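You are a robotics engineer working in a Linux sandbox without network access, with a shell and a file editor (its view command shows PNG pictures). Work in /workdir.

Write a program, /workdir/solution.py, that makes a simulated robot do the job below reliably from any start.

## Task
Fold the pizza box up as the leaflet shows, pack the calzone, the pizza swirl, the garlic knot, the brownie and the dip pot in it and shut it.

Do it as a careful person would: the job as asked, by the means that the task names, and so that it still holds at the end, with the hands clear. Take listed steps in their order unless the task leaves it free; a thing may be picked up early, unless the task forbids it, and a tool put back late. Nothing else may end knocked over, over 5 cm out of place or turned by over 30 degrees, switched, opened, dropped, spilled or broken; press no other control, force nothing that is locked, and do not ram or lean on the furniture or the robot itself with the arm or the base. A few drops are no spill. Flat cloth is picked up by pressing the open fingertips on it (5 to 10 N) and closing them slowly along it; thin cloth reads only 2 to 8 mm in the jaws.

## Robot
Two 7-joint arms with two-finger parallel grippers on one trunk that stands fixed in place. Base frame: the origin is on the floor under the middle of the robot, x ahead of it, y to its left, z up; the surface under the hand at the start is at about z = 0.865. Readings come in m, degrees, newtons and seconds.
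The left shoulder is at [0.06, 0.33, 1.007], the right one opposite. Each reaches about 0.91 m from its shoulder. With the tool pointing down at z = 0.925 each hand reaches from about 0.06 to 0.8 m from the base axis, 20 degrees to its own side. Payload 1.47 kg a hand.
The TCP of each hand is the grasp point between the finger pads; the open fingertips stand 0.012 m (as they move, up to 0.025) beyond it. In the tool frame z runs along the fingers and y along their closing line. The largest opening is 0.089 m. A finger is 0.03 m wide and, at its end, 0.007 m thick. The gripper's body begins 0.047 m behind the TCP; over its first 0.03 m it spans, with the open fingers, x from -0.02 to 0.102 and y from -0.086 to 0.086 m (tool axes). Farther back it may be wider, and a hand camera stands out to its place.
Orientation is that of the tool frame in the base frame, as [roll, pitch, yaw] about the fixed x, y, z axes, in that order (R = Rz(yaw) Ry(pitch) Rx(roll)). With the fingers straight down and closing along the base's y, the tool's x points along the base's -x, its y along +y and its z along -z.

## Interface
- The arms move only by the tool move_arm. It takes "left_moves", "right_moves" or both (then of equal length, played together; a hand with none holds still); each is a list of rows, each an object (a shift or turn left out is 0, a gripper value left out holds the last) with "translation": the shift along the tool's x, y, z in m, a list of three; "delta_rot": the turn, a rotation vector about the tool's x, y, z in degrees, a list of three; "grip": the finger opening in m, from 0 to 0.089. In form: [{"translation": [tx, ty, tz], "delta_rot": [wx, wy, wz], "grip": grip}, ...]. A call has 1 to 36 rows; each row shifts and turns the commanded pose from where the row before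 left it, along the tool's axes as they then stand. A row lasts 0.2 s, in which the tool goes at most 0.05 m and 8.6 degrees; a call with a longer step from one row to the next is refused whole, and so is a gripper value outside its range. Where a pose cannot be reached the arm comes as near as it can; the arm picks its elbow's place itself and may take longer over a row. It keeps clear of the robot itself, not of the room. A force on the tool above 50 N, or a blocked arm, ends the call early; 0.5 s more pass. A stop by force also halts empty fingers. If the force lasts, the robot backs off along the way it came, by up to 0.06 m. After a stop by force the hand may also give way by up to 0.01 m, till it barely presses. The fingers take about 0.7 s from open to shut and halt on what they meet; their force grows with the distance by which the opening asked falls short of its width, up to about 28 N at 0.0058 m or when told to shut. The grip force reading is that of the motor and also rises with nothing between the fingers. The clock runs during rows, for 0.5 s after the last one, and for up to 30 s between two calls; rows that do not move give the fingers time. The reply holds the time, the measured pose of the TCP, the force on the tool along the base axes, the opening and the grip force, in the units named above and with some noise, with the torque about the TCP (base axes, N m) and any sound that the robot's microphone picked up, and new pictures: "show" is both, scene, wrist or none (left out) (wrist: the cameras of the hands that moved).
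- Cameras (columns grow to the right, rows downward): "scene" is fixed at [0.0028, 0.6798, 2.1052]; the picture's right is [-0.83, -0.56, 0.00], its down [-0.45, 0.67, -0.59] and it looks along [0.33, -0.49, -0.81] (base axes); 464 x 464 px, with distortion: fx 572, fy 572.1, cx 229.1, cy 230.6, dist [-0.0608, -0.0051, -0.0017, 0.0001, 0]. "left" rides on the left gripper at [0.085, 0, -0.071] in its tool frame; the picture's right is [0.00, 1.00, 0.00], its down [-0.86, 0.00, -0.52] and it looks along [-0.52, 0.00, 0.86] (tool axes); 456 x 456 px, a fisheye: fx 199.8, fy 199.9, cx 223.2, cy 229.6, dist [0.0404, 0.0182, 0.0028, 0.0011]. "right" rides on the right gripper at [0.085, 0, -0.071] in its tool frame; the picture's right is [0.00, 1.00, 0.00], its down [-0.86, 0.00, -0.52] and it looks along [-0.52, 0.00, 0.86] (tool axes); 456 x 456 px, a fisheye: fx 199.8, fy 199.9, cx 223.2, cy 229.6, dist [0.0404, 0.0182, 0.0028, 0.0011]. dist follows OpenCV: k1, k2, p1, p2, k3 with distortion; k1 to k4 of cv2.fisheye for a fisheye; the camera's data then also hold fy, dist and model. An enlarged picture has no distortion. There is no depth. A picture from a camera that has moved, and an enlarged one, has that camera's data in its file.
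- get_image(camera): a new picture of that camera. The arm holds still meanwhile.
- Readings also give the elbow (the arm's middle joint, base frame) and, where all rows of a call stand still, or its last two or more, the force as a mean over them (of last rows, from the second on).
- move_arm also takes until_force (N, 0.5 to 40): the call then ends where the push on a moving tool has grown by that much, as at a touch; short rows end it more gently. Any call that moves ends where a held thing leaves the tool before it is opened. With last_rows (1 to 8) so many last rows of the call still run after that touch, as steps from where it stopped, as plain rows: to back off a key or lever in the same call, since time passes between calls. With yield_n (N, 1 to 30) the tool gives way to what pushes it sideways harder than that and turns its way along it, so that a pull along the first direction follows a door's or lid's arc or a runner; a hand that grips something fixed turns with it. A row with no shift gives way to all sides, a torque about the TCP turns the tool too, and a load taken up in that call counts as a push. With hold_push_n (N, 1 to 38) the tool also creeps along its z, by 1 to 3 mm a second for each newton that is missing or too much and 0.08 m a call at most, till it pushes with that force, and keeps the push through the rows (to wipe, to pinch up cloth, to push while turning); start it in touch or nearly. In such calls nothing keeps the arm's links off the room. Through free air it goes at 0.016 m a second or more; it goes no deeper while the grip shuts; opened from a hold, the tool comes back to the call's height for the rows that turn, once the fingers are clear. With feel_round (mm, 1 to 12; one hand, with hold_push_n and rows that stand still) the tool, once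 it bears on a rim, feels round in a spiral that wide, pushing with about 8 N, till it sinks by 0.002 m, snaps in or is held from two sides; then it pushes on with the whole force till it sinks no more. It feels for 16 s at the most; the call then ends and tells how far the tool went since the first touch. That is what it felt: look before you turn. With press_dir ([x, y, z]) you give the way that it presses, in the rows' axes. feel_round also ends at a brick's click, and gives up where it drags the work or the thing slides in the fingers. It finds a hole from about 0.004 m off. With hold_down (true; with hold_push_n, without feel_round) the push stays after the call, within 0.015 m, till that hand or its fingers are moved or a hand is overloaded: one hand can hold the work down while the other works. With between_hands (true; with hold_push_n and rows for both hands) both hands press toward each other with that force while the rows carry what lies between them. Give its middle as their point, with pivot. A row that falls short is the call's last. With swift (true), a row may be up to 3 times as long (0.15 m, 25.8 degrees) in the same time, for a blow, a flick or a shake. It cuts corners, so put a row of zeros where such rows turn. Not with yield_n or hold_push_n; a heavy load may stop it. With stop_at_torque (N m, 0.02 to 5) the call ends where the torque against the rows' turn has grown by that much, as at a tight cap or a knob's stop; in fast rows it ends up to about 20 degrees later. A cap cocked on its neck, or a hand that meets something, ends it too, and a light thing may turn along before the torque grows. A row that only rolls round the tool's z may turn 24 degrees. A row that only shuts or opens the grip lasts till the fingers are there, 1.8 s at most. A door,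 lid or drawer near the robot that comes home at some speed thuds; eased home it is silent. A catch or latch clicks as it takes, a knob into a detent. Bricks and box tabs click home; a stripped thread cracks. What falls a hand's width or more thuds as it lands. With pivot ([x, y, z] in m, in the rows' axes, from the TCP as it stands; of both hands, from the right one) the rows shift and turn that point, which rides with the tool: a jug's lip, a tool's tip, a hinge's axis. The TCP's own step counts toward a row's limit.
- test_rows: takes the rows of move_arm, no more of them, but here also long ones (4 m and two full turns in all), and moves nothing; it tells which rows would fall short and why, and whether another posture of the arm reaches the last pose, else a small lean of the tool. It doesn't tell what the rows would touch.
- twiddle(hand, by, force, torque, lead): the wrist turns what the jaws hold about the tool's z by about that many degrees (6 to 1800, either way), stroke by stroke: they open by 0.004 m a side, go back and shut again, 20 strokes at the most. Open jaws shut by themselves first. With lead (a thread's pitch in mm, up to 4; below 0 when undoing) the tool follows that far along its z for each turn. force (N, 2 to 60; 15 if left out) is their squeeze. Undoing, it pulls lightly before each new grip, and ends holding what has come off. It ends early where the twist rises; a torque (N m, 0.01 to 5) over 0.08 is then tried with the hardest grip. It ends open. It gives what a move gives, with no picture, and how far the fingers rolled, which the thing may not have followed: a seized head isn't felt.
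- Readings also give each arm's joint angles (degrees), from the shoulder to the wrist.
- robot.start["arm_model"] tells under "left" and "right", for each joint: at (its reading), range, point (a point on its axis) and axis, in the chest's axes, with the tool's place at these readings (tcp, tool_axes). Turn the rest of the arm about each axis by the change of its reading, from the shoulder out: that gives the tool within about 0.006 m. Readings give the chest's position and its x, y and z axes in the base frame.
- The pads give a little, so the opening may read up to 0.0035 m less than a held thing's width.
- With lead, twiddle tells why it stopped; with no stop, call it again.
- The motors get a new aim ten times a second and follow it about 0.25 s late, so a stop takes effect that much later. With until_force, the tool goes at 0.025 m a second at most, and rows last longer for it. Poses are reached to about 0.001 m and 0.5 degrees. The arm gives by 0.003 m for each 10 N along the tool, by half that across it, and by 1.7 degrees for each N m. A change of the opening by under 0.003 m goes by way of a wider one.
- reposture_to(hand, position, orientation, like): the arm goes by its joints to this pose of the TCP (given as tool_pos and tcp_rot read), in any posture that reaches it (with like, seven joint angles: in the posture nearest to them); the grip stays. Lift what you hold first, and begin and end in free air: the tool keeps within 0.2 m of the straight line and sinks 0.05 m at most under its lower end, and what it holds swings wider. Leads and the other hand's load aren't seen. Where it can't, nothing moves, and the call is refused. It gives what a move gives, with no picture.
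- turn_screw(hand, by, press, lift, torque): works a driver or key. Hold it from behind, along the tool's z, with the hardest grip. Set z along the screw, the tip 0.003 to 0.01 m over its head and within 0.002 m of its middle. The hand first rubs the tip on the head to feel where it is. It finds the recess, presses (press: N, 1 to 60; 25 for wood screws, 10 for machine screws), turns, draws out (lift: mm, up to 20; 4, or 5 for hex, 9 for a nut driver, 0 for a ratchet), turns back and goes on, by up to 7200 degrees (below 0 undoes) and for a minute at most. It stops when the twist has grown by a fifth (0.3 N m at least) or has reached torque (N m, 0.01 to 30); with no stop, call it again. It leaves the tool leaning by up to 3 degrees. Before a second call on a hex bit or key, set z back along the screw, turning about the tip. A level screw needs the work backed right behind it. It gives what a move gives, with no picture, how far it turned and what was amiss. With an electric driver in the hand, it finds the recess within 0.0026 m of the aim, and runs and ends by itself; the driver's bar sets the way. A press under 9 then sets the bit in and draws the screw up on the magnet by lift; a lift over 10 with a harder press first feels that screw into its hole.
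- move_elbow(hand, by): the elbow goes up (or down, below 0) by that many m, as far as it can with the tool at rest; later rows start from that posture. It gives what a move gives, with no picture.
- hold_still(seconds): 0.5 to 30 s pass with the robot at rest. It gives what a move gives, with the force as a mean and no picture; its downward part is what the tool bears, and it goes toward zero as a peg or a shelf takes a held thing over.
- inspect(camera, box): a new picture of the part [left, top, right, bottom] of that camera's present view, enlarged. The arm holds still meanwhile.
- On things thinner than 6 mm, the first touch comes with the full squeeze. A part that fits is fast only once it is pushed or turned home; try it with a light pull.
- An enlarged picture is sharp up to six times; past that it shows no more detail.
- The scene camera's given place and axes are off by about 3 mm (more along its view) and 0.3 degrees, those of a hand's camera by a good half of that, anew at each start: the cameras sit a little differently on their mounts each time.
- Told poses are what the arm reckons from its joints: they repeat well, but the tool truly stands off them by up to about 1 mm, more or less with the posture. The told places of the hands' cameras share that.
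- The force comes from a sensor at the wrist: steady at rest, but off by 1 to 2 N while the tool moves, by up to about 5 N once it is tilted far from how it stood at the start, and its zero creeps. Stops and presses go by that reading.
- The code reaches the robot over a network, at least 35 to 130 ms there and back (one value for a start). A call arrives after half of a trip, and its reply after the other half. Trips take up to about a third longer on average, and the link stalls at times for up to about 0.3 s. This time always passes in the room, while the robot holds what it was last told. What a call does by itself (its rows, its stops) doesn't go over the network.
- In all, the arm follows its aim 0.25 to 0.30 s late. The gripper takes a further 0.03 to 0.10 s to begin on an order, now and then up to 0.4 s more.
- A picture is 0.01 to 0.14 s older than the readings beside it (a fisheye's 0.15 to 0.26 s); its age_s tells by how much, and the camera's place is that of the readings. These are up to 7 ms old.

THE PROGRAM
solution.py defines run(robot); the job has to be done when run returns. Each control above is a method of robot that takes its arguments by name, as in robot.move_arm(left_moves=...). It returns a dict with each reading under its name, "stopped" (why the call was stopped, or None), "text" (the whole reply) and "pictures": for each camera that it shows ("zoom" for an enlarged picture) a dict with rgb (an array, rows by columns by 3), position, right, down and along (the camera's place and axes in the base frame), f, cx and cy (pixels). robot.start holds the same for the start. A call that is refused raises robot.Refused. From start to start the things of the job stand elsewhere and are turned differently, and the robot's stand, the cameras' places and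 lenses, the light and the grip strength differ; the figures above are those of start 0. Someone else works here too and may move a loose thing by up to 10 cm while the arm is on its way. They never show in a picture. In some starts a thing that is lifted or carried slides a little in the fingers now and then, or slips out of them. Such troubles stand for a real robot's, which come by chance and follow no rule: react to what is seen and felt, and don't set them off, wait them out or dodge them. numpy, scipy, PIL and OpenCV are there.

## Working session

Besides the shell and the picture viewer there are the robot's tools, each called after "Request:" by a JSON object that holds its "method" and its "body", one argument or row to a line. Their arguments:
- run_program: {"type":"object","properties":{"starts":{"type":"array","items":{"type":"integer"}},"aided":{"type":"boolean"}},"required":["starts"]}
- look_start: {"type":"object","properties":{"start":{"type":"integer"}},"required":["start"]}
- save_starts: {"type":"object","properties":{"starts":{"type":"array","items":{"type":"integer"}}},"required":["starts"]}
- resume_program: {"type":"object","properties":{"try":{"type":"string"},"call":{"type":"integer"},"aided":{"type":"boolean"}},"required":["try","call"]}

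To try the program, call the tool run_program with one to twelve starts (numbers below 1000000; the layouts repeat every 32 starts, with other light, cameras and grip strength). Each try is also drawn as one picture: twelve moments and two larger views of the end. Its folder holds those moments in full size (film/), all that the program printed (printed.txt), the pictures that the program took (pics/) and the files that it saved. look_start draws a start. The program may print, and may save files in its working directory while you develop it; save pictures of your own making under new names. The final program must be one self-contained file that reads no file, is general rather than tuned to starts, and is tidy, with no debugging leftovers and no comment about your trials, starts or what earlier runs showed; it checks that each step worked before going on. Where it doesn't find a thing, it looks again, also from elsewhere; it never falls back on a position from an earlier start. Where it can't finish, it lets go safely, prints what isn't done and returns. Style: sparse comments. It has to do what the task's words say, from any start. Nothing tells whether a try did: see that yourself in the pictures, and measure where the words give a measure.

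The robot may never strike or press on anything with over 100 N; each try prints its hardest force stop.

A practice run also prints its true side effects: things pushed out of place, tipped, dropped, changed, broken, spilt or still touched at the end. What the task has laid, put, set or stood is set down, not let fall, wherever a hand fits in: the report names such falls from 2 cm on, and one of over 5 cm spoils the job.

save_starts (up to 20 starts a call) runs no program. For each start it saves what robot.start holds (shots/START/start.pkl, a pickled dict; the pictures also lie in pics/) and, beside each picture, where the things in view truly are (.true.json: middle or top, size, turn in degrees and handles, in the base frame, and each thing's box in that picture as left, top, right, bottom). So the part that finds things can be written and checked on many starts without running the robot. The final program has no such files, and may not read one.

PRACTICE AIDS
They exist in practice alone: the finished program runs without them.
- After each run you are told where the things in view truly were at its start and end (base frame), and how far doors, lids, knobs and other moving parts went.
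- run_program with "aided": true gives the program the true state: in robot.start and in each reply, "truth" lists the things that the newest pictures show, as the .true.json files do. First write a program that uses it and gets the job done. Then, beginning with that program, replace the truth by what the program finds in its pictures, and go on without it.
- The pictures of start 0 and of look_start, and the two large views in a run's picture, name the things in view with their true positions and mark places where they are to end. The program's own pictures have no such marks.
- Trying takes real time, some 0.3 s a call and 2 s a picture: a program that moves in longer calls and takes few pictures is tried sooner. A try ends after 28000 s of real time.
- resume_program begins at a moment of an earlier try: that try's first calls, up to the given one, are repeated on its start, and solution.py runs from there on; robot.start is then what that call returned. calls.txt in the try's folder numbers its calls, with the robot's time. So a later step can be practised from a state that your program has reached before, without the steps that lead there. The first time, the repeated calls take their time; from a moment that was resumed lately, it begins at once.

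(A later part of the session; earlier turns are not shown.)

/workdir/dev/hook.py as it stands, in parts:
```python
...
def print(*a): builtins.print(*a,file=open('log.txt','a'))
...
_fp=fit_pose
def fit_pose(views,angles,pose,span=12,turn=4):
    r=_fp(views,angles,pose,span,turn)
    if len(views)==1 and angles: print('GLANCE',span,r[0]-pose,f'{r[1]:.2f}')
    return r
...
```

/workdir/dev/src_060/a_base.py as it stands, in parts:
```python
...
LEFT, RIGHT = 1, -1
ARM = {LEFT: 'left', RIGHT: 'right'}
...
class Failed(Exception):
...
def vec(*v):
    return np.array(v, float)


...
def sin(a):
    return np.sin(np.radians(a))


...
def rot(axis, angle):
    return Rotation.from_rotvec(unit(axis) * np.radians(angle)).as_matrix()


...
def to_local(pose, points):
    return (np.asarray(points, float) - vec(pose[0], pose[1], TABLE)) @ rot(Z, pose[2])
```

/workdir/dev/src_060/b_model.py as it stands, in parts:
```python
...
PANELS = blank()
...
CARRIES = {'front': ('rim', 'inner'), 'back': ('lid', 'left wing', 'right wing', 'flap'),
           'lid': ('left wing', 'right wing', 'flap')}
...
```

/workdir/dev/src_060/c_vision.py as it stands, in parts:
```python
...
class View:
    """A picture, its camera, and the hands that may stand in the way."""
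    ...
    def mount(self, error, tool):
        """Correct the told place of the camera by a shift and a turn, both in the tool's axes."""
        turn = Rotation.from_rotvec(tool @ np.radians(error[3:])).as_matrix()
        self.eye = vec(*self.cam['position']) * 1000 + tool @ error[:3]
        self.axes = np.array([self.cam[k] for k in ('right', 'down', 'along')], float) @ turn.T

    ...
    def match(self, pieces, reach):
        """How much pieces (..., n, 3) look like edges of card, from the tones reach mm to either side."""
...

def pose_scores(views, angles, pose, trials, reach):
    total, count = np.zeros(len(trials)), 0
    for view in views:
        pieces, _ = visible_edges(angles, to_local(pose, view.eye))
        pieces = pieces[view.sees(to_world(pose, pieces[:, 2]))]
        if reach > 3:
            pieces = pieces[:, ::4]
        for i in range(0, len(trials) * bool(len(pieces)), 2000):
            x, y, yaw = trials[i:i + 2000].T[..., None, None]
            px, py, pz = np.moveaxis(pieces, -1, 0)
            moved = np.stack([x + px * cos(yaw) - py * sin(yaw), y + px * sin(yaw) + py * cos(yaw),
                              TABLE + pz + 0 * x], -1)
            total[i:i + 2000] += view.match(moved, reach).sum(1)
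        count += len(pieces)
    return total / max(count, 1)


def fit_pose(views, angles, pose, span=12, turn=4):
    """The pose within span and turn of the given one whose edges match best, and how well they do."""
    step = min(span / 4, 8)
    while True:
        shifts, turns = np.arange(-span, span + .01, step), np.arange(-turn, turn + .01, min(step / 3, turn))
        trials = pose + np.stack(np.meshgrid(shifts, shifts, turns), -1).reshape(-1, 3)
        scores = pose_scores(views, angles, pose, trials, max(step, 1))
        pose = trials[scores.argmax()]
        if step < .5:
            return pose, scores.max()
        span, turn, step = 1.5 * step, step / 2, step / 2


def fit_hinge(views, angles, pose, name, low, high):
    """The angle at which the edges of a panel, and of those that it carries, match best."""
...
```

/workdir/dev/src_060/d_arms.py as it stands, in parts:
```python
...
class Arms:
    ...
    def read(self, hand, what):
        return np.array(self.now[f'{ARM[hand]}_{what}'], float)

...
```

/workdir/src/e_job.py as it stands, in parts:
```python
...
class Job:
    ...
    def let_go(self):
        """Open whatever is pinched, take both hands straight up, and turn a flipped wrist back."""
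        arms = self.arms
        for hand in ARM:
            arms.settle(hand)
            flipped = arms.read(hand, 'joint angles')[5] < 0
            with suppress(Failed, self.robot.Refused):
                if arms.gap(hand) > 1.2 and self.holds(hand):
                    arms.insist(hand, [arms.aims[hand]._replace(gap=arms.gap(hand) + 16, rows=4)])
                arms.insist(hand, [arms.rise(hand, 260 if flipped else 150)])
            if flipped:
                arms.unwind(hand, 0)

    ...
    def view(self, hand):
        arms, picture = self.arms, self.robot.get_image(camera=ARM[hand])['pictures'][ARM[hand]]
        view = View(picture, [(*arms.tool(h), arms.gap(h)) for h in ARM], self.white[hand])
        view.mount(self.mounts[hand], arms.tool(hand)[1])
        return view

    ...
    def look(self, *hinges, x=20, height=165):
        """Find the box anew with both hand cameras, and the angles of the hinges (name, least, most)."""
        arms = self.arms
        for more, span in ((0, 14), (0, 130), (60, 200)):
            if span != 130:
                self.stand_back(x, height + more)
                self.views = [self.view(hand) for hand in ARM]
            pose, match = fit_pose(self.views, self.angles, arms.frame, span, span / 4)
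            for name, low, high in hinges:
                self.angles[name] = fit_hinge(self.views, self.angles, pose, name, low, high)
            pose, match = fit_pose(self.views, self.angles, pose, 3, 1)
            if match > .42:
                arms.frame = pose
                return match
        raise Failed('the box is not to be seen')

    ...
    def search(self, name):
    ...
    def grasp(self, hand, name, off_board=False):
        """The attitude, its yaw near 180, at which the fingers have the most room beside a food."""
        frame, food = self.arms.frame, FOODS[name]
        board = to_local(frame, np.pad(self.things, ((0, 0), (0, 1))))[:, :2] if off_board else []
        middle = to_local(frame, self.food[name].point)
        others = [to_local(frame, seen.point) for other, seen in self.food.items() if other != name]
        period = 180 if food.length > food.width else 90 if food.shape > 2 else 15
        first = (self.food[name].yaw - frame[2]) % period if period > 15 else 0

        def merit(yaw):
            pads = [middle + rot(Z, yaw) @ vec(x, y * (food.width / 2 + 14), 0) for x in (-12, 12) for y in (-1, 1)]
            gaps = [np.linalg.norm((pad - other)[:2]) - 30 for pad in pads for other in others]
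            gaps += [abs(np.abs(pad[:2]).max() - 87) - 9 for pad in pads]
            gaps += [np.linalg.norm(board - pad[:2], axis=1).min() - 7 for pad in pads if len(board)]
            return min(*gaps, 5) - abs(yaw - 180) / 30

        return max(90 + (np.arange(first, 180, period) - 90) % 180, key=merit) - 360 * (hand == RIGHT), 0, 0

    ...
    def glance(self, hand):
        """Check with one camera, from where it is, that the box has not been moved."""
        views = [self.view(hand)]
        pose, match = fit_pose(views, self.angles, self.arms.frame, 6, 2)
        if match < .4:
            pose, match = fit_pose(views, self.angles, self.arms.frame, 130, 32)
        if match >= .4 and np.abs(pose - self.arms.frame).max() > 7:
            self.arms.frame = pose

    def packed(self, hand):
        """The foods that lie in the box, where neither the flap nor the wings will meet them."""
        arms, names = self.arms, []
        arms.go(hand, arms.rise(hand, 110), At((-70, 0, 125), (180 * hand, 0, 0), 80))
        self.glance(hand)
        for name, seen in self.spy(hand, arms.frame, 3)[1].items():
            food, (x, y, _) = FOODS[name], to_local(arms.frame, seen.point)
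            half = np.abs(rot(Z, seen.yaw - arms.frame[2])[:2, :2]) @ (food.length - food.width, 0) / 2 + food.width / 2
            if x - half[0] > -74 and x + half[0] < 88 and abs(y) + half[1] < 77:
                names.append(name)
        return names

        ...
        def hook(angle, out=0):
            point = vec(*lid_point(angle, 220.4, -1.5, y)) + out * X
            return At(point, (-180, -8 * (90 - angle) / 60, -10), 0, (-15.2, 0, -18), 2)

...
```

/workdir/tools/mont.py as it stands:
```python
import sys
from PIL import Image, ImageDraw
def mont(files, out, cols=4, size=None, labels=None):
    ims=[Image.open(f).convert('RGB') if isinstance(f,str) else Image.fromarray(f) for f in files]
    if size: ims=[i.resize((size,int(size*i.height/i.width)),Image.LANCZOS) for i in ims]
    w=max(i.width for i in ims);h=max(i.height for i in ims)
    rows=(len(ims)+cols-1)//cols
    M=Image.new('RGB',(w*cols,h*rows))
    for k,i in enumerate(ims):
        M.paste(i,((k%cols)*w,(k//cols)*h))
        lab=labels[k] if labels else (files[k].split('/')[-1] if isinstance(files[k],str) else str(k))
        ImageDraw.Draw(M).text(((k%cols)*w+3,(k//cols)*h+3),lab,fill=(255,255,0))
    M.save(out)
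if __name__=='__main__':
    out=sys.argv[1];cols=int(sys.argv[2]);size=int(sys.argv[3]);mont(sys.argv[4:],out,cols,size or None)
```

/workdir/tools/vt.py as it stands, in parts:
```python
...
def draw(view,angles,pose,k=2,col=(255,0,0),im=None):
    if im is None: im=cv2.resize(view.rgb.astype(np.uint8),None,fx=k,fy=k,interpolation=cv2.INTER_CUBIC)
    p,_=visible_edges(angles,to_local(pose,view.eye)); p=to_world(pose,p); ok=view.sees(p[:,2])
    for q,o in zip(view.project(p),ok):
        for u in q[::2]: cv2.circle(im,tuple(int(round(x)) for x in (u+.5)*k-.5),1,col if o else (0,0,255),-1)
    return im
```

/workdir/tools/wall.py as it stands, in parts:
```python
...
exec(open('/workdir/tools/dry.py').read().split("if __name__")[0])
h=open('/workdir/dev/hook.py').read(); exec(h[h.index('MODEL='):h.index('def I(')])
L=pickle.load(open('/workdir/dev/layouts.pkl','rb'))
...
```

View /workdir/runs/062_start71/film.png

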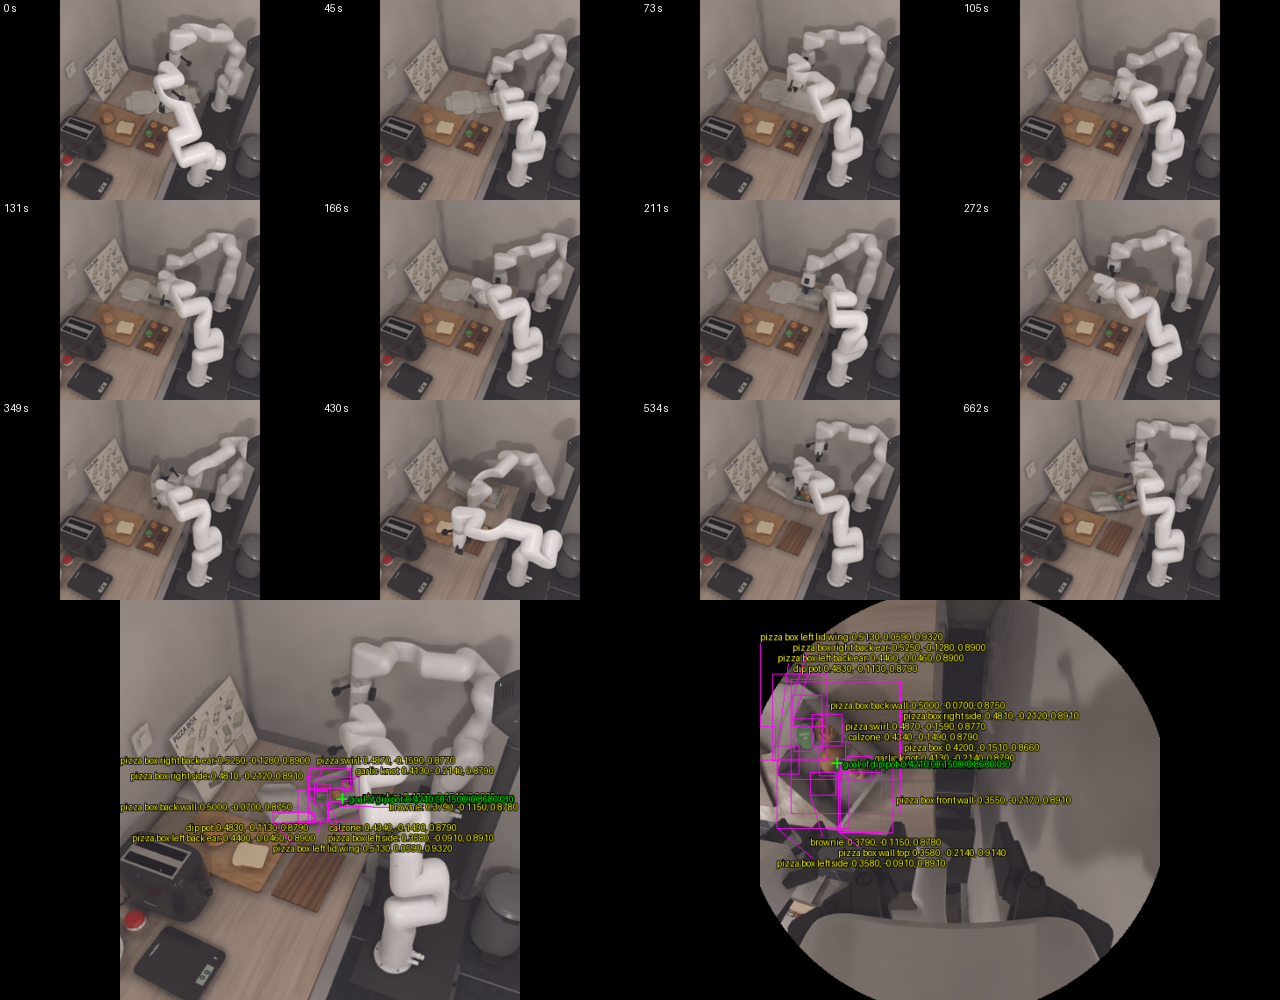

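```bash
cd /workdir && grep -n "GLANCE\|SPY" runs/062_start71/log.txt | cut -c1-130 | tail -42; ./st 062_start71 17 34 150
```

```text
216:GLANCE 6 [ 3.   3.4 -1.1] 0.72
222:GLANCE 6 [ 2.2  5.2 -0.5] 0.52
223:SPY 204 cal0.92(-1,3) piz0.89(2,3) gar0.73(2,4)
229:SPY 208 bro0.98(2,2)
231:SPY 210 bro0.95(2,2) dip0.77(1,2)
240:GLANCE 6 [ 4.1  3.4 -1. ] 0.66
246:GLANCE 6 [ 3.8  1.9 -0.1] 0.55
247:SPY 225 gar0.93(2,4) cal0.93(-1,2) piz0.87(1,2) bro0.77(3,2)
252:SPY 228 dip0.95(1,2)
254:SPY 230 dip0.98(3,2)
263:GLANCE 6 [ 2.2  4.1 -0.9] 0.65
269:GLANCE 6 [ 2.2  0.8 -0.4] 0.52
270:SPY 245 bro0.96(4,1) gar0.91(3,3) cal0.90(0,1) piz0.88(2,2) dip0.77(3,1)
274:GLANCE 6 [ 3.4  1.5 -0.5] 0.54
275:SPY 248 bro0.82(3,2) dip0.79(2,2) piz0.74(2,2) cal0.74(-1,2) gar0.73(2,4)
279:SPY 252 dip0.98(0,-3) bro0.92(5,-5) gar0.80(5,2) cal0.79(0,-2) piz0.56(-2,1)
281:SPY 254 cal0.77(3,-2) gar0.69(13,2) dip0.47(7,-4)
283:SPY 256 dip1.00(0,-4) bro0.95(7,-5) gar0.84(5,2) cal0.81(0,-3) piz0.63(-1,1)
285:SPY 258 dip0.76(2,-9) cal0.62(1,-7) piz0.44(2,-4)
300:GLANCE 6 [-9.4 -9.4 -3.1] 0.13
301:GLANCE 130 [  0.2 -31.8  39.8] 0.31
302:SPY 273 cal0.85(-4,-1) dip0.80(-1,0) bro0.79(1,2) gar0.72(-2,1) piz0.68(-1,1)
306:GLANCE 6 [-8.6 -8.6 -1.8] 0.12
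307:GLANCE 130 [ -3.2 -35.2  39.8] 0.30
308:SPY 276 dip0.80(-1,0) bro0.79(1,1) gar0.72(-2,1) cal0.72(-4,-1) piz0.68(-1,1)
312:SPY 280 dip1.01(-2,-6) bro0.87(3,-4) piz0.78(-5,-3) cal0.77(-5,-5) gar0.73(-2,1)
314:SPY 282 bro0.83(9,-5) gar0.68(5,-1) cal0.57(3,-8) piz0.53(4,-5)
323:SPY 290 bro0.87(1,0) gar0.85(-2,5) cal0.79(-5,-2)
325:SPY 292 bro0.92(6,8) gar0.90(2,11) cal0.73(2,2) dip0.57(1,0)
338:GLANCE 6 [ 7.1  6.4 -0.6] 0.11
339:GLANCE 130 [-9.5  0.2 39.8] 0.37
340:SPY 305 dip1.01(2,1) gar0.92(2,3) cal0.92(-1,0) bro0.78(3,1) piz0.71(2,2)
344:GLANCE 6 [ 6.8  6.4 -0.8] 0.11
345:GLANCE 130 [-8.2  1.8 39.8] 0.37
346:SPY 308 dip0.81(2,1) bro0.77(3,1) gar0.74(2,3) cal0.72(-1,1) piz0.69(2,2)
350:SPY 312 dip1.02(2,-5) bro0.95(5,-4) gar0.79(3,3) cal0.76(-2,-3) piz0.74(0,-1)
352:SPY 314 bro0.97(6,-12) cal0.71(1,-10) gar0.56(4,-4)
359:SPY 320 dip0.96(1,1) gar0.91(2,10) cal0.79(-2,5) piz0.77(0,7) bro0.72(5,4)
361:SPY 322 dip1.01(5,5) piz0.71(3,11) bro0.71(9,7) cal0.61(0,11)
374:GLANCE 6 [-9.  -1.1  2.4] 0.12
375:GLANCE 130 [-12.5  -1.2  39.8] 0.39
376:SPY 335 bro0.94(4,2) gar0.93(2,3) cal0.92(-1,1) piz0.80(3,3) dip0.79(2,2)
== 17 see that all the food is in
#246 t538 L(-70,-1,124)a(183,0,0)F(0,0,0)g80 wt84 box(0,2,-1) wall95
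GLANCE 6 [ 3.4  1.5 -0.5] 0.54
SPY 248 bro0.82(3,2) dip0.79(2,2) piz0.74(2,2) cal0.74(-1,2) gar0.73(2,4)
#249 t541 L(-61,309,220)a(183,0,0)F(0,0,0)g60 wt84 box(0,2,-1) wall95
#250 t543 R(-8,-235,201)a(-177,0,0)F(0,1,0)g60 wt84 box(0,2,-1) wall93
#251 t545 R(-19,-32,105)a(-177,0,0)F(0,0,0)g78 wt84 box(0,2,-1)
SPY 252 dip0.98(0,-3) bro0.92(5,-5) gar0.80(5,2) cal0.79(0,-2) piz0.56(-2,1)
#253 t546 R(63,-34,72)a(-177,0,0)F(0,0,0)g78 wt84 bw27 box(0,2,-1)
SPY 254 cal0.77(3,-2) gar0.69(13,2) dip0.47(7,-4)
#255 t548 R(-22,-33,106)a(-177,0,0)F(0,1,0)g78 wt84 box(0,2,-1)
SPY 256 dip1.00(0,-4) bro0.95(7,-5) gar0.84(5,2) cal0.81(0,-3) piz0.63(-1,1)
#257 t551 R(63,-34,73)a(-252,0,0)F(0,1,0)g78 wt84 bw27 box(0,2,-1)
SPY 258 dip0.76(2,-9) cal0.62(1,-7) piz0.44(2,-4)
AIM (array([ 62.4, -33.4,   1.5]), (np.int64(-255), 0, 0))
#259 t553 R(63,-33,33)a(-252,0,0)F(0,1,0)g61 wt84 bw27 box(0,2,-1)
#260 t555 R(64,-33,6)a(-252,0,0)F(0,1,0)g61 wt84 bw14 box(0,2,-1) !! touch 
#261 t557 R(61,-33,9)a(-252,0,0)F(0,1,0)g45 RB100 wt84 bw17 box(4,0,0)
#262 t558 L(-61,309,220)a(183,0,0)F(0,0,0)g60 R(61,-33,9)a(-252,0,0)F(0,1,0)g45 RB100 wt84 bw17 box(4,0,0)
#263 t559 L(-61,309,220)a(183,0,0)F(0,0,0)g60 R(61,-33,9)a(-252,0,0)F(0,1,0)g45 RB100 wt84 bw17 box(4,0,0)
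#264 t560 L(-61,309,220)a(183,0,0)F(0,0,0)g60 R(61,-33,9)a(-252,0,0)F(0,1,0)g45 RB100 wt84 bw17 box(4,0,0)
#265 t561 R(62,-34,19)a(-252,0,0)F(0,1,-2)g45 RB99 wt84 bw17 box(3,-1,0)t4
#266 t564 R(62,-34,44)a(-177,0,0)F(0,1,0)g43 wt84 bw21 box(-2,-35,45)
#267 t566 L(-61,309,220)a(183,0,0)F(0,0,0)g60 R(62,-34,44)a(-177,0,0)F(0,1,0)g43 wt84 bw21 box(-2,-35,45)
#268 t567 L(-61,309,220)a(183,0,0)F(0,0,0)g60 R(62,-34,44)a(-177,0,0)F(0,1,0)g43 wt84 bw21 box(-2,-35,45)
#269 t569 R(62,-34,22)a(-177,0,0)F(0,1,0)g43 wt84 bw21 box(-2,-35,45) !! touch 
#270 t571 R(62,-33,77)a(-177,0,0)F(0,1,0)g55 wt84 bw21 box(-2,-35,45)
#271 t573 R(-70,0,124)a(-177,0,0)F(0,1,0)g80 wt84 bw21 box(-2,-35,45)
GLANCE 6 [-9.4 -9.4 -3.1] 0.13
GLANCE 130 [  0.2 -31.8  39.8] 0.31
SPY 273 cal0.85(-4,-1) dip0.80(-1,0) bro0.79(1,2) gar0.72(-2,1) piz0.68(-1,1)
   CHECK FAILED
== 17 see that all the food is in
#274 t576 R(-70,0,124)a(-177,0,0)F(0,1,0)g80 wt84 bw21 box(-2,-35,45)
```

```bash
cd /workdir && cat tools/lidj.py; cat tools/vt.py | head -60; for d in runs/060* runs/062*; do echo $d $(grep "^LOOK" $d/log.txt | tail -2 | cut -d']' -f2-3 | tr '\n' '|'); done
```

```text
import pickle,numpy as np,glob,re,sys
np.set_printoptions(precision=0,suppress=True,linewidth=250,formatter={'float':lambda x:f'{x:4.0f}'})
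for d in sorted(glob.glob('/workdir/runs/0[45][0-9]_start*')):
    try: L=open(d+'/log.txt').read(); J=pickle.load(open(d+'/joints.pkl','rb'))
    except Exception: continue
    if '== 11' not in L or int(d.split('/')[-1][:3])<int(sys.argv[1]): continue
    seg=L.split('== 11')[1].split('\n==')[0]; ts=[int(x) for x in re.findall(r'^#\d+ t(\d+)',seg,re.M)]
    S=[j for j in J if ts[0]-.6<=j['time_s']<=ts[-1]+.6]
    if len(S)<12: continue
    fr=re.findall(r"STATE \d+ \{'frame': (\[.*?\])",L.split('== 11')[0])[-1]
    print(d.split('/')[-1].replace('_start','/').ljust(7),np.array(eval(fr))[:2],*[np.array(S[i]['right_joint angles']) for i in (2,3,10)],np.array(S[3]['right_elbow'])*1000,re.findall(r'wall(\d+)',seg)[:1])
import sys,pickle,time,json,glob
sys.path.insert(0,'/workdir/tools')
from mont import mont
import numpy as np
np.set_printoptions(precision=2,suppress=True,linewidth=200)
for f in sorted(glob.glob('/workdir/src/[a-c]_*.py')): exec(compile(open(f).read(),f,'exec'))
def hands_of(r):
    return [(vec(*r[a+'_tool_pos'])*1000,Rotation.from_euler('xyz',r[a+'_tcp_rot'],degrees=True).as_matrix(),r[a+'_finger_gap']*1000) for a in ('left','right')]
def truth(i):
    T={}
    for c in ['scene','left','right']:
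        for t in json.load(open(f'/workdir/shots/{i}/pics/000_{c}.true.json'))['things']: T[t['name']]=t
    return T
def tpose(b): return vec(b['centre'][0]*1000,b['centre'][1]*1000,(b['yaw']+180)%180-90)
def draw(view,angles,pose,k=2,col=(255,0,0),im=None):
    if im is None: im=cv2.resize(view.rgb.astype(np.uint8),None,fx=k,fy=k,interpolation=cv2.INTER_CUBIC)
    p,_=visible_edges(angles,to_local(pose,view.eye)); p=to_world(pose,p); ok=view.sees(p[:,2])
    for q,o in zip(view.project(p),ok):
        for u in q[::2]: cv2.circle(im,tuple(int(round(x)) for x in (u+.5)*k-.5),1,col if o else (0,0,255),-1)
    return im
runs/060_start40 m0.60 err [ 0.2 0. -0.3] bw28/29 lid-0/-1 fl52/50| m0.72 err [ 0.9 0.2 -0.4] |
runs/060_start46 m0.55 err [-0.6 1.2 -0.1] bw26/27 lid0/-1 fl52/50| m0.72 err [-0.5 0.6 0.3] |
runs/060_start49 m0.65 err [-1.1 -0.8 -0.4] bw26/27 lid0/-1 fl52/50| m0.79 err [-1.3 0.9 0.3] |
runs/060_start53 m0.62 err [-0.1 0.6 0.2] bw28/29 lid0/-1 fl51/49| m0.73 err [1. 0.6 0. ] |
runs/060_start57 m0.61 err [-0.9 -0.4 0.2] bw27/28 lid0/-1 fl58/50| m0.73 err [-0.9 -0.6 0.2] |
runs/060_start58 m0.63 err [ 2.3 -0.1 0.2] bw27/28 lid0/-1 fl52/49| m0.75 err [1.5 1.2 0. ] |
runs/060_start61 m0.61 err [-0.2 -0.6 0.6] bw28/28 lid-0/-1 fl55/50| m0.76 err [0.2 0.3 0.4] |
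runs/060_start62 m0.63 err [ 0.9 0.1 -0. ] bw28/28 lid0/-1 fl52/50| m0.75 err [0.4 0.6 0.2] |
runs/060_start63 m0.53 err [ 0.1 -0.7 0.4] bw27/28 lid0/-1 fl55/50| m0.69 err [0.7 0.5 0.3] |
runs/060_start64 m0.64 err [0.8 0.1 0.4] bw27/28 lid0/-1 fl52/50| m0.69 err [ 1.6 1.5 -0.1] |
runs/060_start67 m0.58 err [ 0.5 -0.8 0.3] bw26/28 lid0/-1 fl53/50| m0.72 err [1.1 0.4 0.4] |
runs/060_start76 m0.64 err [ 0.2 0.2 -0.6] | m0.64 err [-0.3 0.2 0.1] bw28/29 lid0/-1 fl53/50|
runs/062_start65 m0.64 err [ 0.3 -1.8 0.8] bw28/29 lid-0/-1 fl52/49| m0.77 err [ 0.5 -0.4 0.3] |
runs/062_start66 m0.64 err [-0.3 0.7 -0.5] bw28/29 lid0/-1 fl54/50| m0.72 err [ 1.2 0.8 -1. ] |
runs/062_start68 m0.64 err [0.1 0.1 0.1] bw28/29 lid0/-1 fl54/50| m0.73 err [-0.3 -0.2 -0.3] |
runs/062_start69 m0.65 err [-0.3 -0.6 -0.4] bw28/28 lid-2/-1 fl50/50| m0.73 err [ 0.5 0.7 -0.4] |
runs/062_start70 m0.66 err [ 0.2 0.3 -0.4] bw26/27 lid0/-1 fl50/50| m0.73 err [ 0.9 0.6 -0.4] |
runs/062_start71 m0.57 err [0.6 2.3 0.3] | m0.42 err [ 8.3 2.8 -0.2] bw28/27 lid-0/-1 fl76/49|
runs/062_start73 m0.65 err [0.3 0.9 0.3] bw29/29 lid0/-1 fl54/49| m0.76 err [0.7 1.2 0.1] |
runs/062_start74 m0.56 err [0.4 0.2 0.1] bw28/28 lid0/-1 fl58/50| m0.71 err [0.2 1.2 0.6] |
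runs/062_start75 m0.58 err [-0.1 -0.3 -0.3] bw27/28 lid0/-1 fl56/50| m0.69 err [-0.6 -0.3 -0.2] |
runs/062_start77 m0.64 err [-0.2 0.1 0.3] bw28/29 lid-0/-1 fl52/50| m0.76 err [ 0.2 0.2 -0.1] |
runs/062_start79 m0.66 err [0.9 0.1 0.3] bw24/26 lid0/-1 fl53/50| m0.73 err [-0.8 0.9 -0. ] |
runs/062_start80 m0.64 err [ 0.6 1.1 -0. ] bw29/30 lid0/-1 fl56/49| m0.69 err [ 1.8 -0.1 0.1] |
```

```bash
cd /workdir && cat > tools/lk.py <<'P'
"redo one look offline and draw it: run call"
exec(open('/workdir/tools/vt.py').read())
def load(f):
    c=pickle.load(open(f,'rb')); V=[]
    for h,p,hs in zip(ARM,c['pics'],c['hands']):
        v=View(p,hs,c['white'][h]); v.mount(c['mounts'][h],hs[0 if h==LEFT else 1][1]); V.append(v)
    return c,V
if __name__=='__main__':
    c,V=load(f'/workdir/runs/{sys.argv[1]}/look{int(sys.argv[2]):03d}.pkl')
    print(c['before'],c['frame'],c['tpose'],c['tangles'],c['mounts'])
    print('at truth',fit_pose(V,c['tangles'],c['tpose'],3,1),'prior angles',fit_pose(V,c['before'][1],c['tpose'],3,1),'from before',fit_pose(V,c['before'][1],c['before'][0],14,3.5))
    ims=[draw(v,c['tangles'],c['tpose'],2,(0,255,0)) for v in V]; ims=[draw(v,c['angles'],c['frame'],2,(255,0,0),im)[:760,60:860] for v,im in zip(V,ims)]
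    cv2.imwrite('/workdir/view/lk.png',np.hstack(ims)[...,::-1])
P
python3 tools/lk.py 062_start71 136; grep -h "^GLANCE 6" runs/060*/log.txt runs/062*/log.txt | awk '{print $NF}' | sort -n | awk '{a[NR]=$1} END{print NR,a[1],a[6],a[7],a[8],a[10],a[15],a[20],a[int(NR/4)],a[int(NR/2)]}'; grep -n "GLANCE" runs/062_start71/log.txt | head -4
```

```text
(array([ 434.56, -143.75,    0.29]), {'right side': np.float64(92.5), 'right front ear': np.float64(86.0), 'right back ear': np.float64(86.5), 'left side': np.float64(91.0), 'left front ear': np.float64(89.0), 'left back ear': np.float64(88.5), 'front': 89, 'rim': 84, 'inner': 95, 'right wing': np.float64(98.5), 'left wing': np.float64(94.0), 'back': 30, 'lid': 0, 'flap': 50}) [ 440.31 -147.25    1.79] [ 432. -150.    2.] {'left side': 91.5, 'right side': 90.5, 'left front ear': 89.6, 'right front ear': 89.6, 'left back ear': 88.6, 'right back ear': 87.7, 'front': 89.4, 'rim': 84.5, 'inner': 94.6, 'back': 27.0, 'lid': -0.9, 'left wing': 94.0, 'right wing': 95.8, 'flap': 49.3} {1: array([ 0.21,  0.15, -0.7 ,  0.1 , -0.18, -0.07]), -1: array([-2.56,  4.04,  4.3 , -0.09,  0.04, -0.05])}
at truth (array([ 431.62, -148.12,    2.  ]), np.float64(0.554347803384179)) prior angles (array([ 432.  , -147.75,    1.5 ]), np.float64(0.4280271270395717)) from before (array([ 440.69, -147.25,    2.04]), np.float64(0.3822589580829327))
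271 0.11 0.47 0.52 0.52 0.52 0.53 0.54 0.59 0.62
165:GLANCE 6 [-6.  -1.5  1.4] 0.67
171:GLANCE 6 [-6.8 -2.2  0.2] 0.57
190:GLANCE 6 [-1.1 -1.1 -1.1] 0.47
196:GLANCE 6 [-8.6 -3.4  1. ] 0.58
```

View /workdir/view/lk.png

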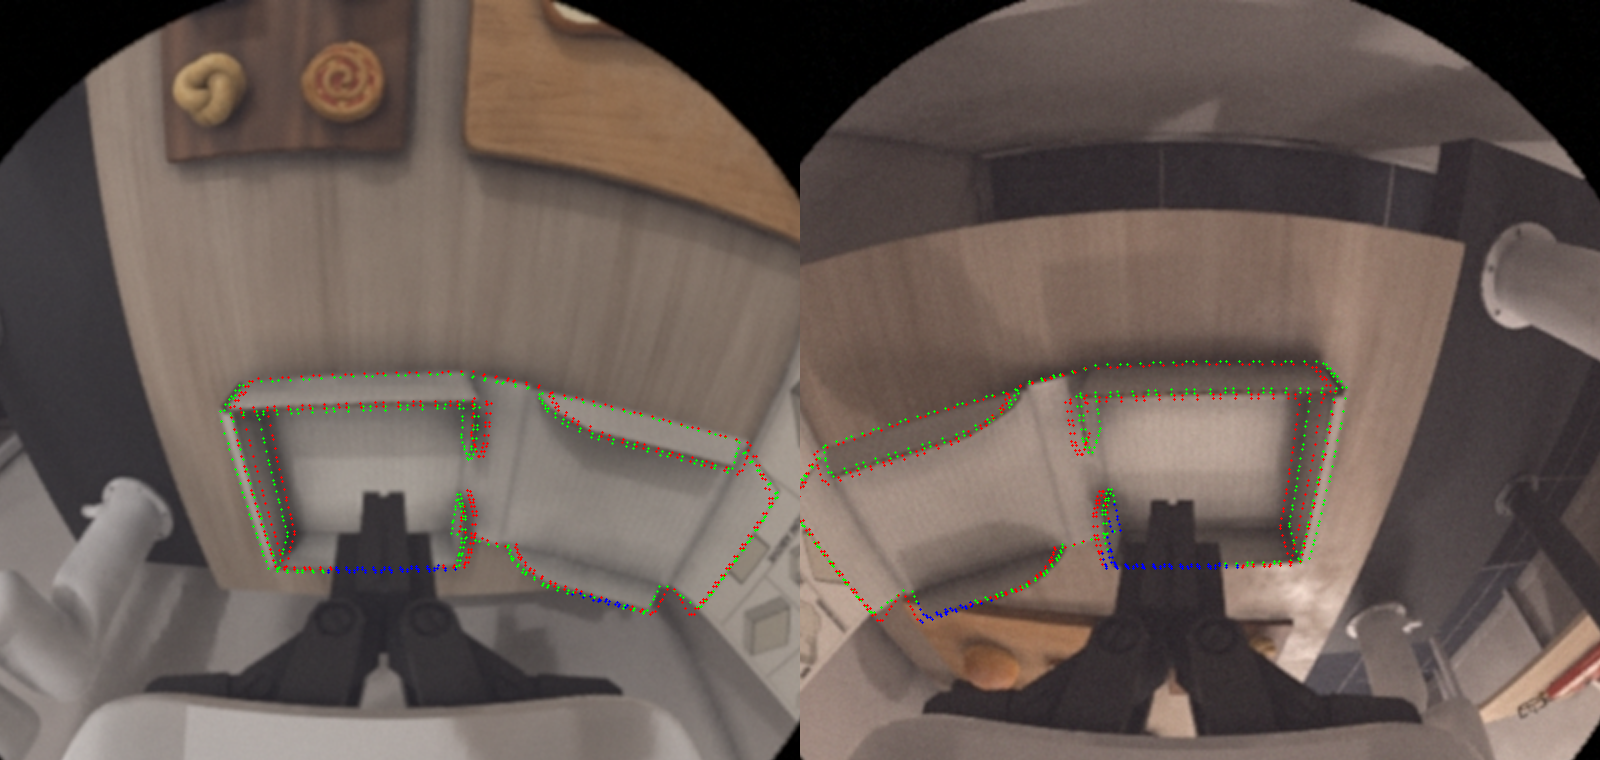

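```bash
cd /workdir && nproc && python3 - <<'P'
import re,glob,numpy as np,collections
R=collections.defaultdict(list)
for f in sorted(glob.glob('runs/0[456]*/log.txt')):
    if int(f[5:8])<45: continue
    cur=-1
    for l in open(f):
        if l.startswith('== '): cur=int(l.split()[1])
        m=re.match(r'LOOK (\d+) \[(.*?)\] m([\d.]+) err \[(.*?)\](.*)',l)
        if m: R[cur].append((f[5:-8],int(m[1]),float(m[3]),np.array(m[4].split(),float),m[5]))
for k,v in sorted(R.items()):
    e=np.array([np.abs(x[3]) for x in v]); print(k,len(v),'m',np.percentile([x[2] for x in v],(0,10,50)),'err',np.percentile(e,95,axis=0).round(1),e.max(0),[(x[0],x[1],x[2],x[3].tolist()) for x in v if np.abs(x[3]).max()>3])
P
```

```text
2
-1 55 m [0.51  0.594 0.65 ] err [2.8 2.4 0.5] [3.7 3.6 0.6] [('045_start30', 6, 0.73, [1.6, -3.6, 0.0]), ('055_start48', 7, 0.66, [3.2, -0.8, -0.0]), ('060_start67', 7, 0.64, [-1.1, -3.2, 0.5]), ('062_start80', 8, 0.75, [3.7, -1.7, -0.2])]
0 54 m [0.61  0.636 0.69 ] err [1.6 1.4 0.6] [2.7 1.9 0.7] []
1 54 m [0.58 0.63 0.66] err [2.2 2.5 0.6] [2.6 2.6 0.7] []
2 55 m [0.58 0.62 0.66] err [1.9 1.6 0.6] [2.2 2.4 0.8] []
3 53 m [0.59  0.612 0.66 ] err [2.1 1.8 0.6] [3.1 2.1 0.7] [('049_start31', 49, 0.68, [-3.1, -1.3, -0.2])]
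4 53 m [0.62  0.634 0.69 ] err [2.3 1.8 0.5] [2.7 2.3 0.7] []
5 53 m [0.57  0.602 0.64 ] err [2.2 1.5 0.4] [3.1 2.1 0.7] [('049_start31', 69, 0.62, [-3.1, -0.3, -0.7])]
6 53 m [0.63  0.652 0.71 ] err [2.  1.6 0.6] [3.1 2.8 0.7] [('049_start31', 74, 0.68, [-3.1, -0.0, -0.6])]
7 59 m [0.54 0.61 0.66] err [1.3 2.  0.7] [2.  2.4 1. ] []
8 53 m [0.59 0.61 0.66] err [1.3 1.8 0.6] [1.6 2.1 1.1] []
9 57 m [0.57 0.6  0.65] err [1.6 1.9 0.7] [1.7 2.4 0.8] []
10 27 m [0.57  0.582 0.63 ] err [1.5 2.  0.4] [1.7 2.4 0.6] []
11 51 m [0.42 0.55 0.62] err [2.1 1.4 0.7] [8.3 2.8 0.8] [('045_start5', 134, 0.45, [7.6, 0.9, 0.4]), ('062_start71', 136, 0.42, [8.3, 2.8, -0.2])]
12 1 m [0.59 0.59 0.59] err [0.6 0.9 0.4] [0.6 0.9 0.4] []
14 1 m [0.59 0.59 0.59] err [0.6 0.9 0.4] [0.6 0.9 0.4] []
17 2 m [0.59  0.591 0.595] err [1.  0.9 0.6] [1.  0.9 0.6] []
18 47 m [0.67 0.69 0.73] err [1.4 1.4 0.7] [1.8 2.  1.1] []
```

```bash
cd /workdir && cat > tools/lk2.py <<'P'
exec(open('/workdir/tools/lk.py').read().split("if __name__")[0])
import multiprocessing as mp,re
cv2.setNumThreads(1)
def hinge(V,A,pose,H):
    A=dict(A)
    for n,lo,hi in H: A[n]=fit_hinge(V,A,pose,n,lo,hi)
    return A
def v0(V,A,p,H):
    p=fit_pose(V,A,p,14,3.5)[0]; A=hinge(V,A,p,H); return *fit_pose(V,A,p,3,1),A
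def v1(V,A,p,H):
    global visible_edges
    old=visible_edges; sure=[n for n in PANELS if not any(n==h or n in CARRIES.get(h,()) for h,*_ in H)]
    visible_edges=lambda a,e,names=None: old(a,e,sure)
    p=fit_pose(V,A,p,14,3.5)[0]; visible_edges=old
    A=hinge(V,A,p,H); return *fit_pose(V,A,p,3,1),A
def v3(V,A,p,H):
    p=fit_pose(V,A,p,14,3.5)[0]; out=[]
    for dx in (0,-8,8):
        q=p+rot(Z,p[2])@vec(dx,0,0); B=hinge(V,A,q,H); out.append((*fit_pose(V,B,q,3,1),B))
    return max(out,key=lambda o:o[1])
def one(f):
    c,V=load(f); o=[]; rng=np.random.default_rng(1)
    if c['tpose'] is None: return []
    for k in range(3):
        p,A=c['before']; A=dict(A)
        if k: p=p+rng.uniform(-1,1,3)*(5,5,1.5); A['back']=c['tangles']['back']+(4,-4)[k-1]
        r=[]
        for v in (v0,v1,v3):
            t=time.time(); q,m,B=v(V,A,p,c['hinges']); r.append((np.abs(q-c['tpose'])[:2].max(),m,time.time()-t))
        o.append((f[14:],k,np.array(r)))
    return o
if __name__=='__main__':
    F=[]
    for f in sorted(glob.glob('/workdir/runs/0[456]*/look*.pkl')):
        if int(f[14:17])>=45 and 100<int(f[-7:-4])<190:
            h=pickle.load(open(f,'rb'))['hinges']
            if h and h[0][0]=='back': F.append(f)
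    with mp.Pool(2) as p: R=sum(p.map(one,F),[])
    a=np.array([r[2] for r in R]); print(len(R),'bad',(a[:,:,0]>3.5).sum(0),'max',a[:,:,0].max(0),'minmatch',a[:,:,1].min(0),'time',a[:,:,2].mean(0))
    for r in R:
        if r[2][1:,0].max()>3.5: print(r[0],r[1],r[2][:,:2].tolist())
P
time python3 tools/lk2.py
```

```text
153 bad [25  0  0] max [10.74  2.31  2.47] minmatch [0.41 0.52 0.51] time [1.49 1.32 3.67]
real	9m0.626s
user	16m3.058s
sys	0m18.163s
```

```bash
cd /workdir && python3 - <<'P'
p='src/c_vision.py'; s=open(p).read()
s=s.replace("def pose_scores(views, angles, pose, trials, reach):","def pose_scores(views, angles, pose, trials, reach, names):")
s=s.replace("pieces, _ = visible_edges(angles, to_local(pose, view.eye))\n        pieces = pieces[view.sees","pieces, _ = visible_edges(angles, to_local(pose, view.eye), names)\n        pieces = pieces[view.sees")
s=s.replace("def fit_pose(views, angles, pose, span=12, turn=4):","def fit_pose(views, angles, pose, span=12, turn=4, names=None):")
s=s.replace("trials, max(step, 1))","trials, max(step, 1), names)")
open(p,'w').write(s)
p='src/e_job.py'; s=open(p).read()
s=s.replace('''        arms = self.arms
        for more, span in ((0, 14), (0, 130), (60, 200)):''','''        arms = self.arms
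        known = set(PANELS).difference(*[(name, *CARRIES.get(name, ())) for name, _, _ in hinges])
        for more, span in ((0, 14), (0, 130), (60, 200)):''')
s=s.replace("pose, match = fit_pose(self.views, self.angles, arms.frame, span, span / 4)","pose = fit_pose(self.views, self.angles, arms.frame, span, span / 4, known)[0]")
s=s.replace("            gaps += [abs(np.abs(pad[:2]).max() - 87) - 9 for pad in pads]\n","            gaps += [outside * (np.abs(pad[:2]).max() - 87) - 9 for pad in pads]\n")
s=s.replace('''        others = [to_local(frame, seen.point) for other''','''        outside = np.sign(np.abs(middle[:2]).max() - 87)
        others = [to_local(frame, seen.point) for other''')
s=s.replace("x + half[0] < 88","x + half[0] < 96")
old=s[s.index("        views = [self.view(hand)]\n        pose, match"):s.index("    def packed(")]
new='''        views = [self.view(hand)]
        pose, near = pose, match = fit_pose(views, self.angles, self.arms.frame, 6, 2)
        if match < .4:
            pose, match = fit_pose(views, self.angles, self.arms.frame, 130, 32)
        if match < .4 and near < .3:
            raise Failed('the box is not where it was')
        if match >= .4 and np.abs(pose - self.arms.frame).max() > 5:
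            self.arms.frame = pose

'''
s=s.replace(old,new)
open(p,'w').write(s)
p='dev/hook.py'; s=open(p).read()
s=s.replace("def fit_pose(views,angles,pose,span=12,turn=4):\n    r=_fp(views,angles,pose,span,turn)","def fit_pose(views,angles,pose,span=12,turn=4,names=None):\n    r=_fp(views,angles,pose,span,turn,names)")
open(p,'w').write(s)
P
grep -h "^GLANCE 6" runs/060*/log.txt runs/062_start[68]*/log.txt runs/062_start7[03-9]/log.txt | tr -d '[]' | awk '{x=$3<0?-$3:$3;y=$4<0?-$4:$4; print (x>y?x:y)}' | sort -n | awk '{a[NR]=$1} END{print NR,a[int(NR/2)],a[int(NR*.9)],a[int(NR*.99)],a[NR]}'
for s in 65 74 80; do echo "--- $s"; grep -B14 "CHECK FAILED" runs/062_start$s/log.txt | grep -v "^STATE" | cut -c1-170; done
```

```text
255 1.1 2.6 4.1 6.8
--- 65
LOOK 101 [ 435.9 -149.5    1. ] m0.68 err [-0.1 -1.5  0. ] Rw100/96
== 9 crease the left wing
#102 t278 L(201,144,20)a(271,-6,0)F(0,1,0)g0 R(195,-35,11)a(-269,0,-22)F(0,0,0)g0 box(0,1,0)
#103 t280 R(194,-36,8)a(-269,-1,-22)F(1,-2,22)g0 box(0,1,0)
#104 t281 L(201,144,6)a(271,-6,0)F(0,0,0)g0 box(0,1,0)
#105 t283 L(201,144,-1)a(271,-6,0)F(0,1,0)g0 box(0,1,0) !! touch 
#106 t289 L(207,124,27)a(272,-6,-1)F(-3,17,8)g0 Lw43 box(2,3,-2)
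#107 t294 L(202,66,11)a(271,-6,0)F(0,1,0)g0 Lw39 box(2,4,-2) d134(55)
#108 t303 L(202,66,11)a(271,-6,0)F(0,0,0)g0 R(194,-40,7)a(-269,-2,-22)F(1,-6,28)g0 Lw39 box(2,4,-2) d134(55)
#109 t309 L(202,121,69)a(271,-6,0)F(0,0,0)g0 Lw39 box(2,4,-2)
#110 t310 R(197,-36,14)a(-269,0,-22)F(0,0,0)g0 Lw39 box(2,5,-2)
#111 t313 L(111,115,165)a(271,0,4)F(0,1,0)g0 R(110,-115,165)a(-269,0,-4)F(0,0,0)g0 Lw39 box(2,5,-2)
LOOK 113 [ 438.1 -145.6   -0.7] m0.65 err [ 0.1 -1.6  0.3] Lw42/39
   CHECK FAILED
--- 74
LOOK 102 [ 403.7 -173.6   -0.3] m0.61 err [-0.3  0.4 -0.3] Rw101/96
== 9 crease the left wing
#103 t287 L(202,144,20)a(270,-6,0)F(0,0,0)g0 R(194,-35,11)a(-270,0,-22)F(0,0,0)g0 box(0,0,0)
#104 t289 R(193,-36,8)a(-270,-2,-22)F(2,-1,23)g0 box(0,0,0)
#105 t290 L(202,145,6)a(270,-6,0)F(0,0,0)g0 box(0,0,0)
#106 t292 L(202,144,0)a(270,-6,0)F(0,0,0)g0 box(0,0,0) !! touch 
#107 t298 L(206,124,26)a(270,-6,-1)F(-2,17,5)g0 Lw39 box(1,1,-2)
#108 t303 L(205,55,37)a(269,-8,2)F(3,-8,24)g0 Lw118 box(2,2,-2) d136(54)
#109 t312 L(204,55,36)a(269,-8,2)F(3,-8,23)g0 R(194,-39,8)a(-270,-2,-22)F(2,-5,27)g0 Lw120 box(2,2,-2) d136(54)
#110 t318 L(202,122,68)a(270,-6,0)F(0,0,0)g0 Lw56 box(2,2,-2)
#111 t319 R(197,-36,15)a(-270,0,-22)F(0,0,0)g0 Lw56 box(1,3,-2)
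#112 t322 L(110,114,167)a(270,0,4)F(0,0,0)g0 R(111,-115,166)a(-270,0,-4)F(0,0,0)g0 Lw56 box(1,3,-2)
LOOK 114 [ 405.4 -171.    -1.7] m0.58 err [0.4 0.  0.3] Lw62/56
   CHECK FAILED
--- 80
SPY 158 cal0.69(-3,1)
== 13 pack the pizza swirl
#159 t405 L(-60,475,220)a(180,0,0)F(0,0,0)g60f0.1 box(-1,-1,0) piz(13,163,21)
#160 t405 R(-11,-235,199)a(-180,0,0)F(0,0,0)g60f0.0 box(-1,-1,0) piz(13,163,21)
#161 t407 L(-60,475,220)a(180,0,0)F(0,0,0)g60f0.0 R(-11,-235,199)a(-180,0,0)F(1,0,0)g60f0.0 box(-1,-1,0) piz(13,163,21) REPOSTURE (-14,-20,0,117,0,83,-14)(-13,-20,0,117,0
#162 t410 R(-75,165,104)a(-180,0,0)F(0,1,0)g78f0.1 box(-1,-1,0) piz(13,163,21)
SPY 163 dip1.03(-1,0) piz0.93(0,1) bro0.88(-1,0) gar0.88(-1,0) cal0.70(-2,1)
#164 t413 R(12,162,72)a(-180,0,0)F(0,0,0)g78f0.0 box(-1,-1,0) piz(13,163,21)
SPY 165 piz0.88(0,0) gar0.72(1,0) dip0.50(-1,3)
AIM (array([ 13.2, 163.5,  12.2]), (np.int64(-180), 0, 0))
#166 t415 R(13,163,41)a(-180,0,0)F(0,0,0)g61f0.0 box(-1,-1,0) piz(-10,193,21)
#167 t417 R(13,163,31)a(-180,0,0)F(0,0,0)g61f0.0 box(-1,-1,0) piz(-10,193,21) !! touch 
#168 t418 R(13,164,78)a(-180,0,0)F(0,0,0)g61f0.1 box(-1,-1,0) piz(-10,193,21)
   CHECK FAILED
```

```bash
cd /workdir && python3 - <<'P'
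import re,glob,numpy as np
for step,tag,h in ((8,'Rw','R'),(9,'Lw','L'),(0,'Rs','R'),(2,'Ls','L')):
  rows=[]
  for f in sorted(glob.glob('runs/05[5]*/log.txt')+glob.glob('runs/06[02]*/log.txt')):
    L=open(f).read()
    if f'== {step} ' not in L: continue
    seg=L.split(f'== {step} ')[1].split('\n==')[0].split('\n')
    i=[k for k,l in enumerate(seg) if 'touch' in l]
    if not i: continue
    a,b,t=seg[i[-1]+1],seg[i[-1]+2],seg[i[-1]]
    g=lambda l:[int(x) for x in re.search(h+r'\((-?\d+),(-?\d+),(-?\d+)\)a\((-?\d+),(-?\d+),(-?\d+)\)F\((-?\d+),(-?\d+),(-?\d+)\)',l).groups()]
    ang=lambda l:int((re.search(tag+r'(\d+)',l) or [0,0])[1])
    A=g(a); w=39.8 if step>5 else 48
    rows.append((f[5:-8].replace('_start','/'),g(t)[2],A[2],ang(a),round(1.5+w*np.sin(np.radians(ang(a)))-A[2],1),abs(A[7]),A[8],ang(b)))
  a=np.array([r[1:] for r in rows],float); print(tag,len(a),'touchz,z,ang,margin,Fy,Fz,then'); print(np.percentile(a,(0,25,50,75,100),axis=0).round(1)); print([r for r in rows if r[-1]<135])
P
```

```text
Rw 35 touchz,z,ang,margin,Fy,Fz,then
[[ 0.00e+00  2.50e+01  3.90e+01 -5.00e-01  1.40e+01  4.00e+00  3.80e+01]
 [ 0.00e+00  2.70e+01  4.05e+01  1.00e-01  1.50e+01  6.00e+00  1.58e+02]
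 [ 1.00e+00  2.70e+01  4.20e+01  6.00e-01  1.60e+01  7.00e+00  1.59e+02]
 [ 1.00e+00  2.80e+01  4.30e+01  1.10e+00  1.60e+01  7.00e+00  1.60e+02]
 [ 1.00e+00  2.90e+01  4.50e+01  1.60e+00  1.80e+01  9.00e+00  1.61e+02]]
[('060/76', 0, 27, 43, np.float64(1.6), 14, 6, 38)]
Lw 35 touchz,z,ang,margin,Fy,Fz,then
[[-1.00e+00  2.50e+01  3.70e+01 -9.00e-01  1.50e+01  4.00e+00  3.50e+01]
 [ 0.00e+00  2.60e+01  4.00e+01  1.00e-01  1.60e+01  6.00e+00  1.56e+02]
 [ 1.00e+00  2.70e+01  4.10e+01  6.00e-01  1.70e+01  7.00e+00  1.56e+02]
 [ 1.00e+00  2.80e+01  4.20e+01  1.00e+00  1.70e+01  7.00e+00  1.58e+02]
 [ 2.00e+00  3.00e+01  4.50e+01  1.60e+00  1.80e+01  8.00e+00  1.59e+02]]
[('055/35', 1, 26, 37, np.float64(-0.5), 16, 5, 35), ('062/65', -1, 27, 43, np.float64(1.6), 17, 8, 39), ('062/74', 0, 26, 39, np.float64(0.5), 17, 5, 118)]
Rs 35 touchz,z,ang,margin,Fy,Fz,then
[[  0.   38.   51.   -0.2  10.    5.  144. ]
 [  0.   39.   53.    0.8  13.    9.  147. ]
 [  1.   39.   54.    0.8  14.   11.  148. ]
 [  1.   40.   55.    1.3  15.   13.  148. ]
 [  1.   42.   58.    1.8  17.   16.  150. ]]
[]
Ls 35 touchz,z,ang,margin,Fy,Fz,then
[[  0.   38.   52.   -0.2  13.   10.  144. ]
 [  0.   39.   53.    0.3  14.   11.  146. ]
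 [  1.   40.   54.    0.8  15.   12.  147. ]
 [  1.   40.   55.    1.3  15.   12.  147.5]
 [  1.   41.   57.    1.8  16.   15.  149. ]]
[]
```

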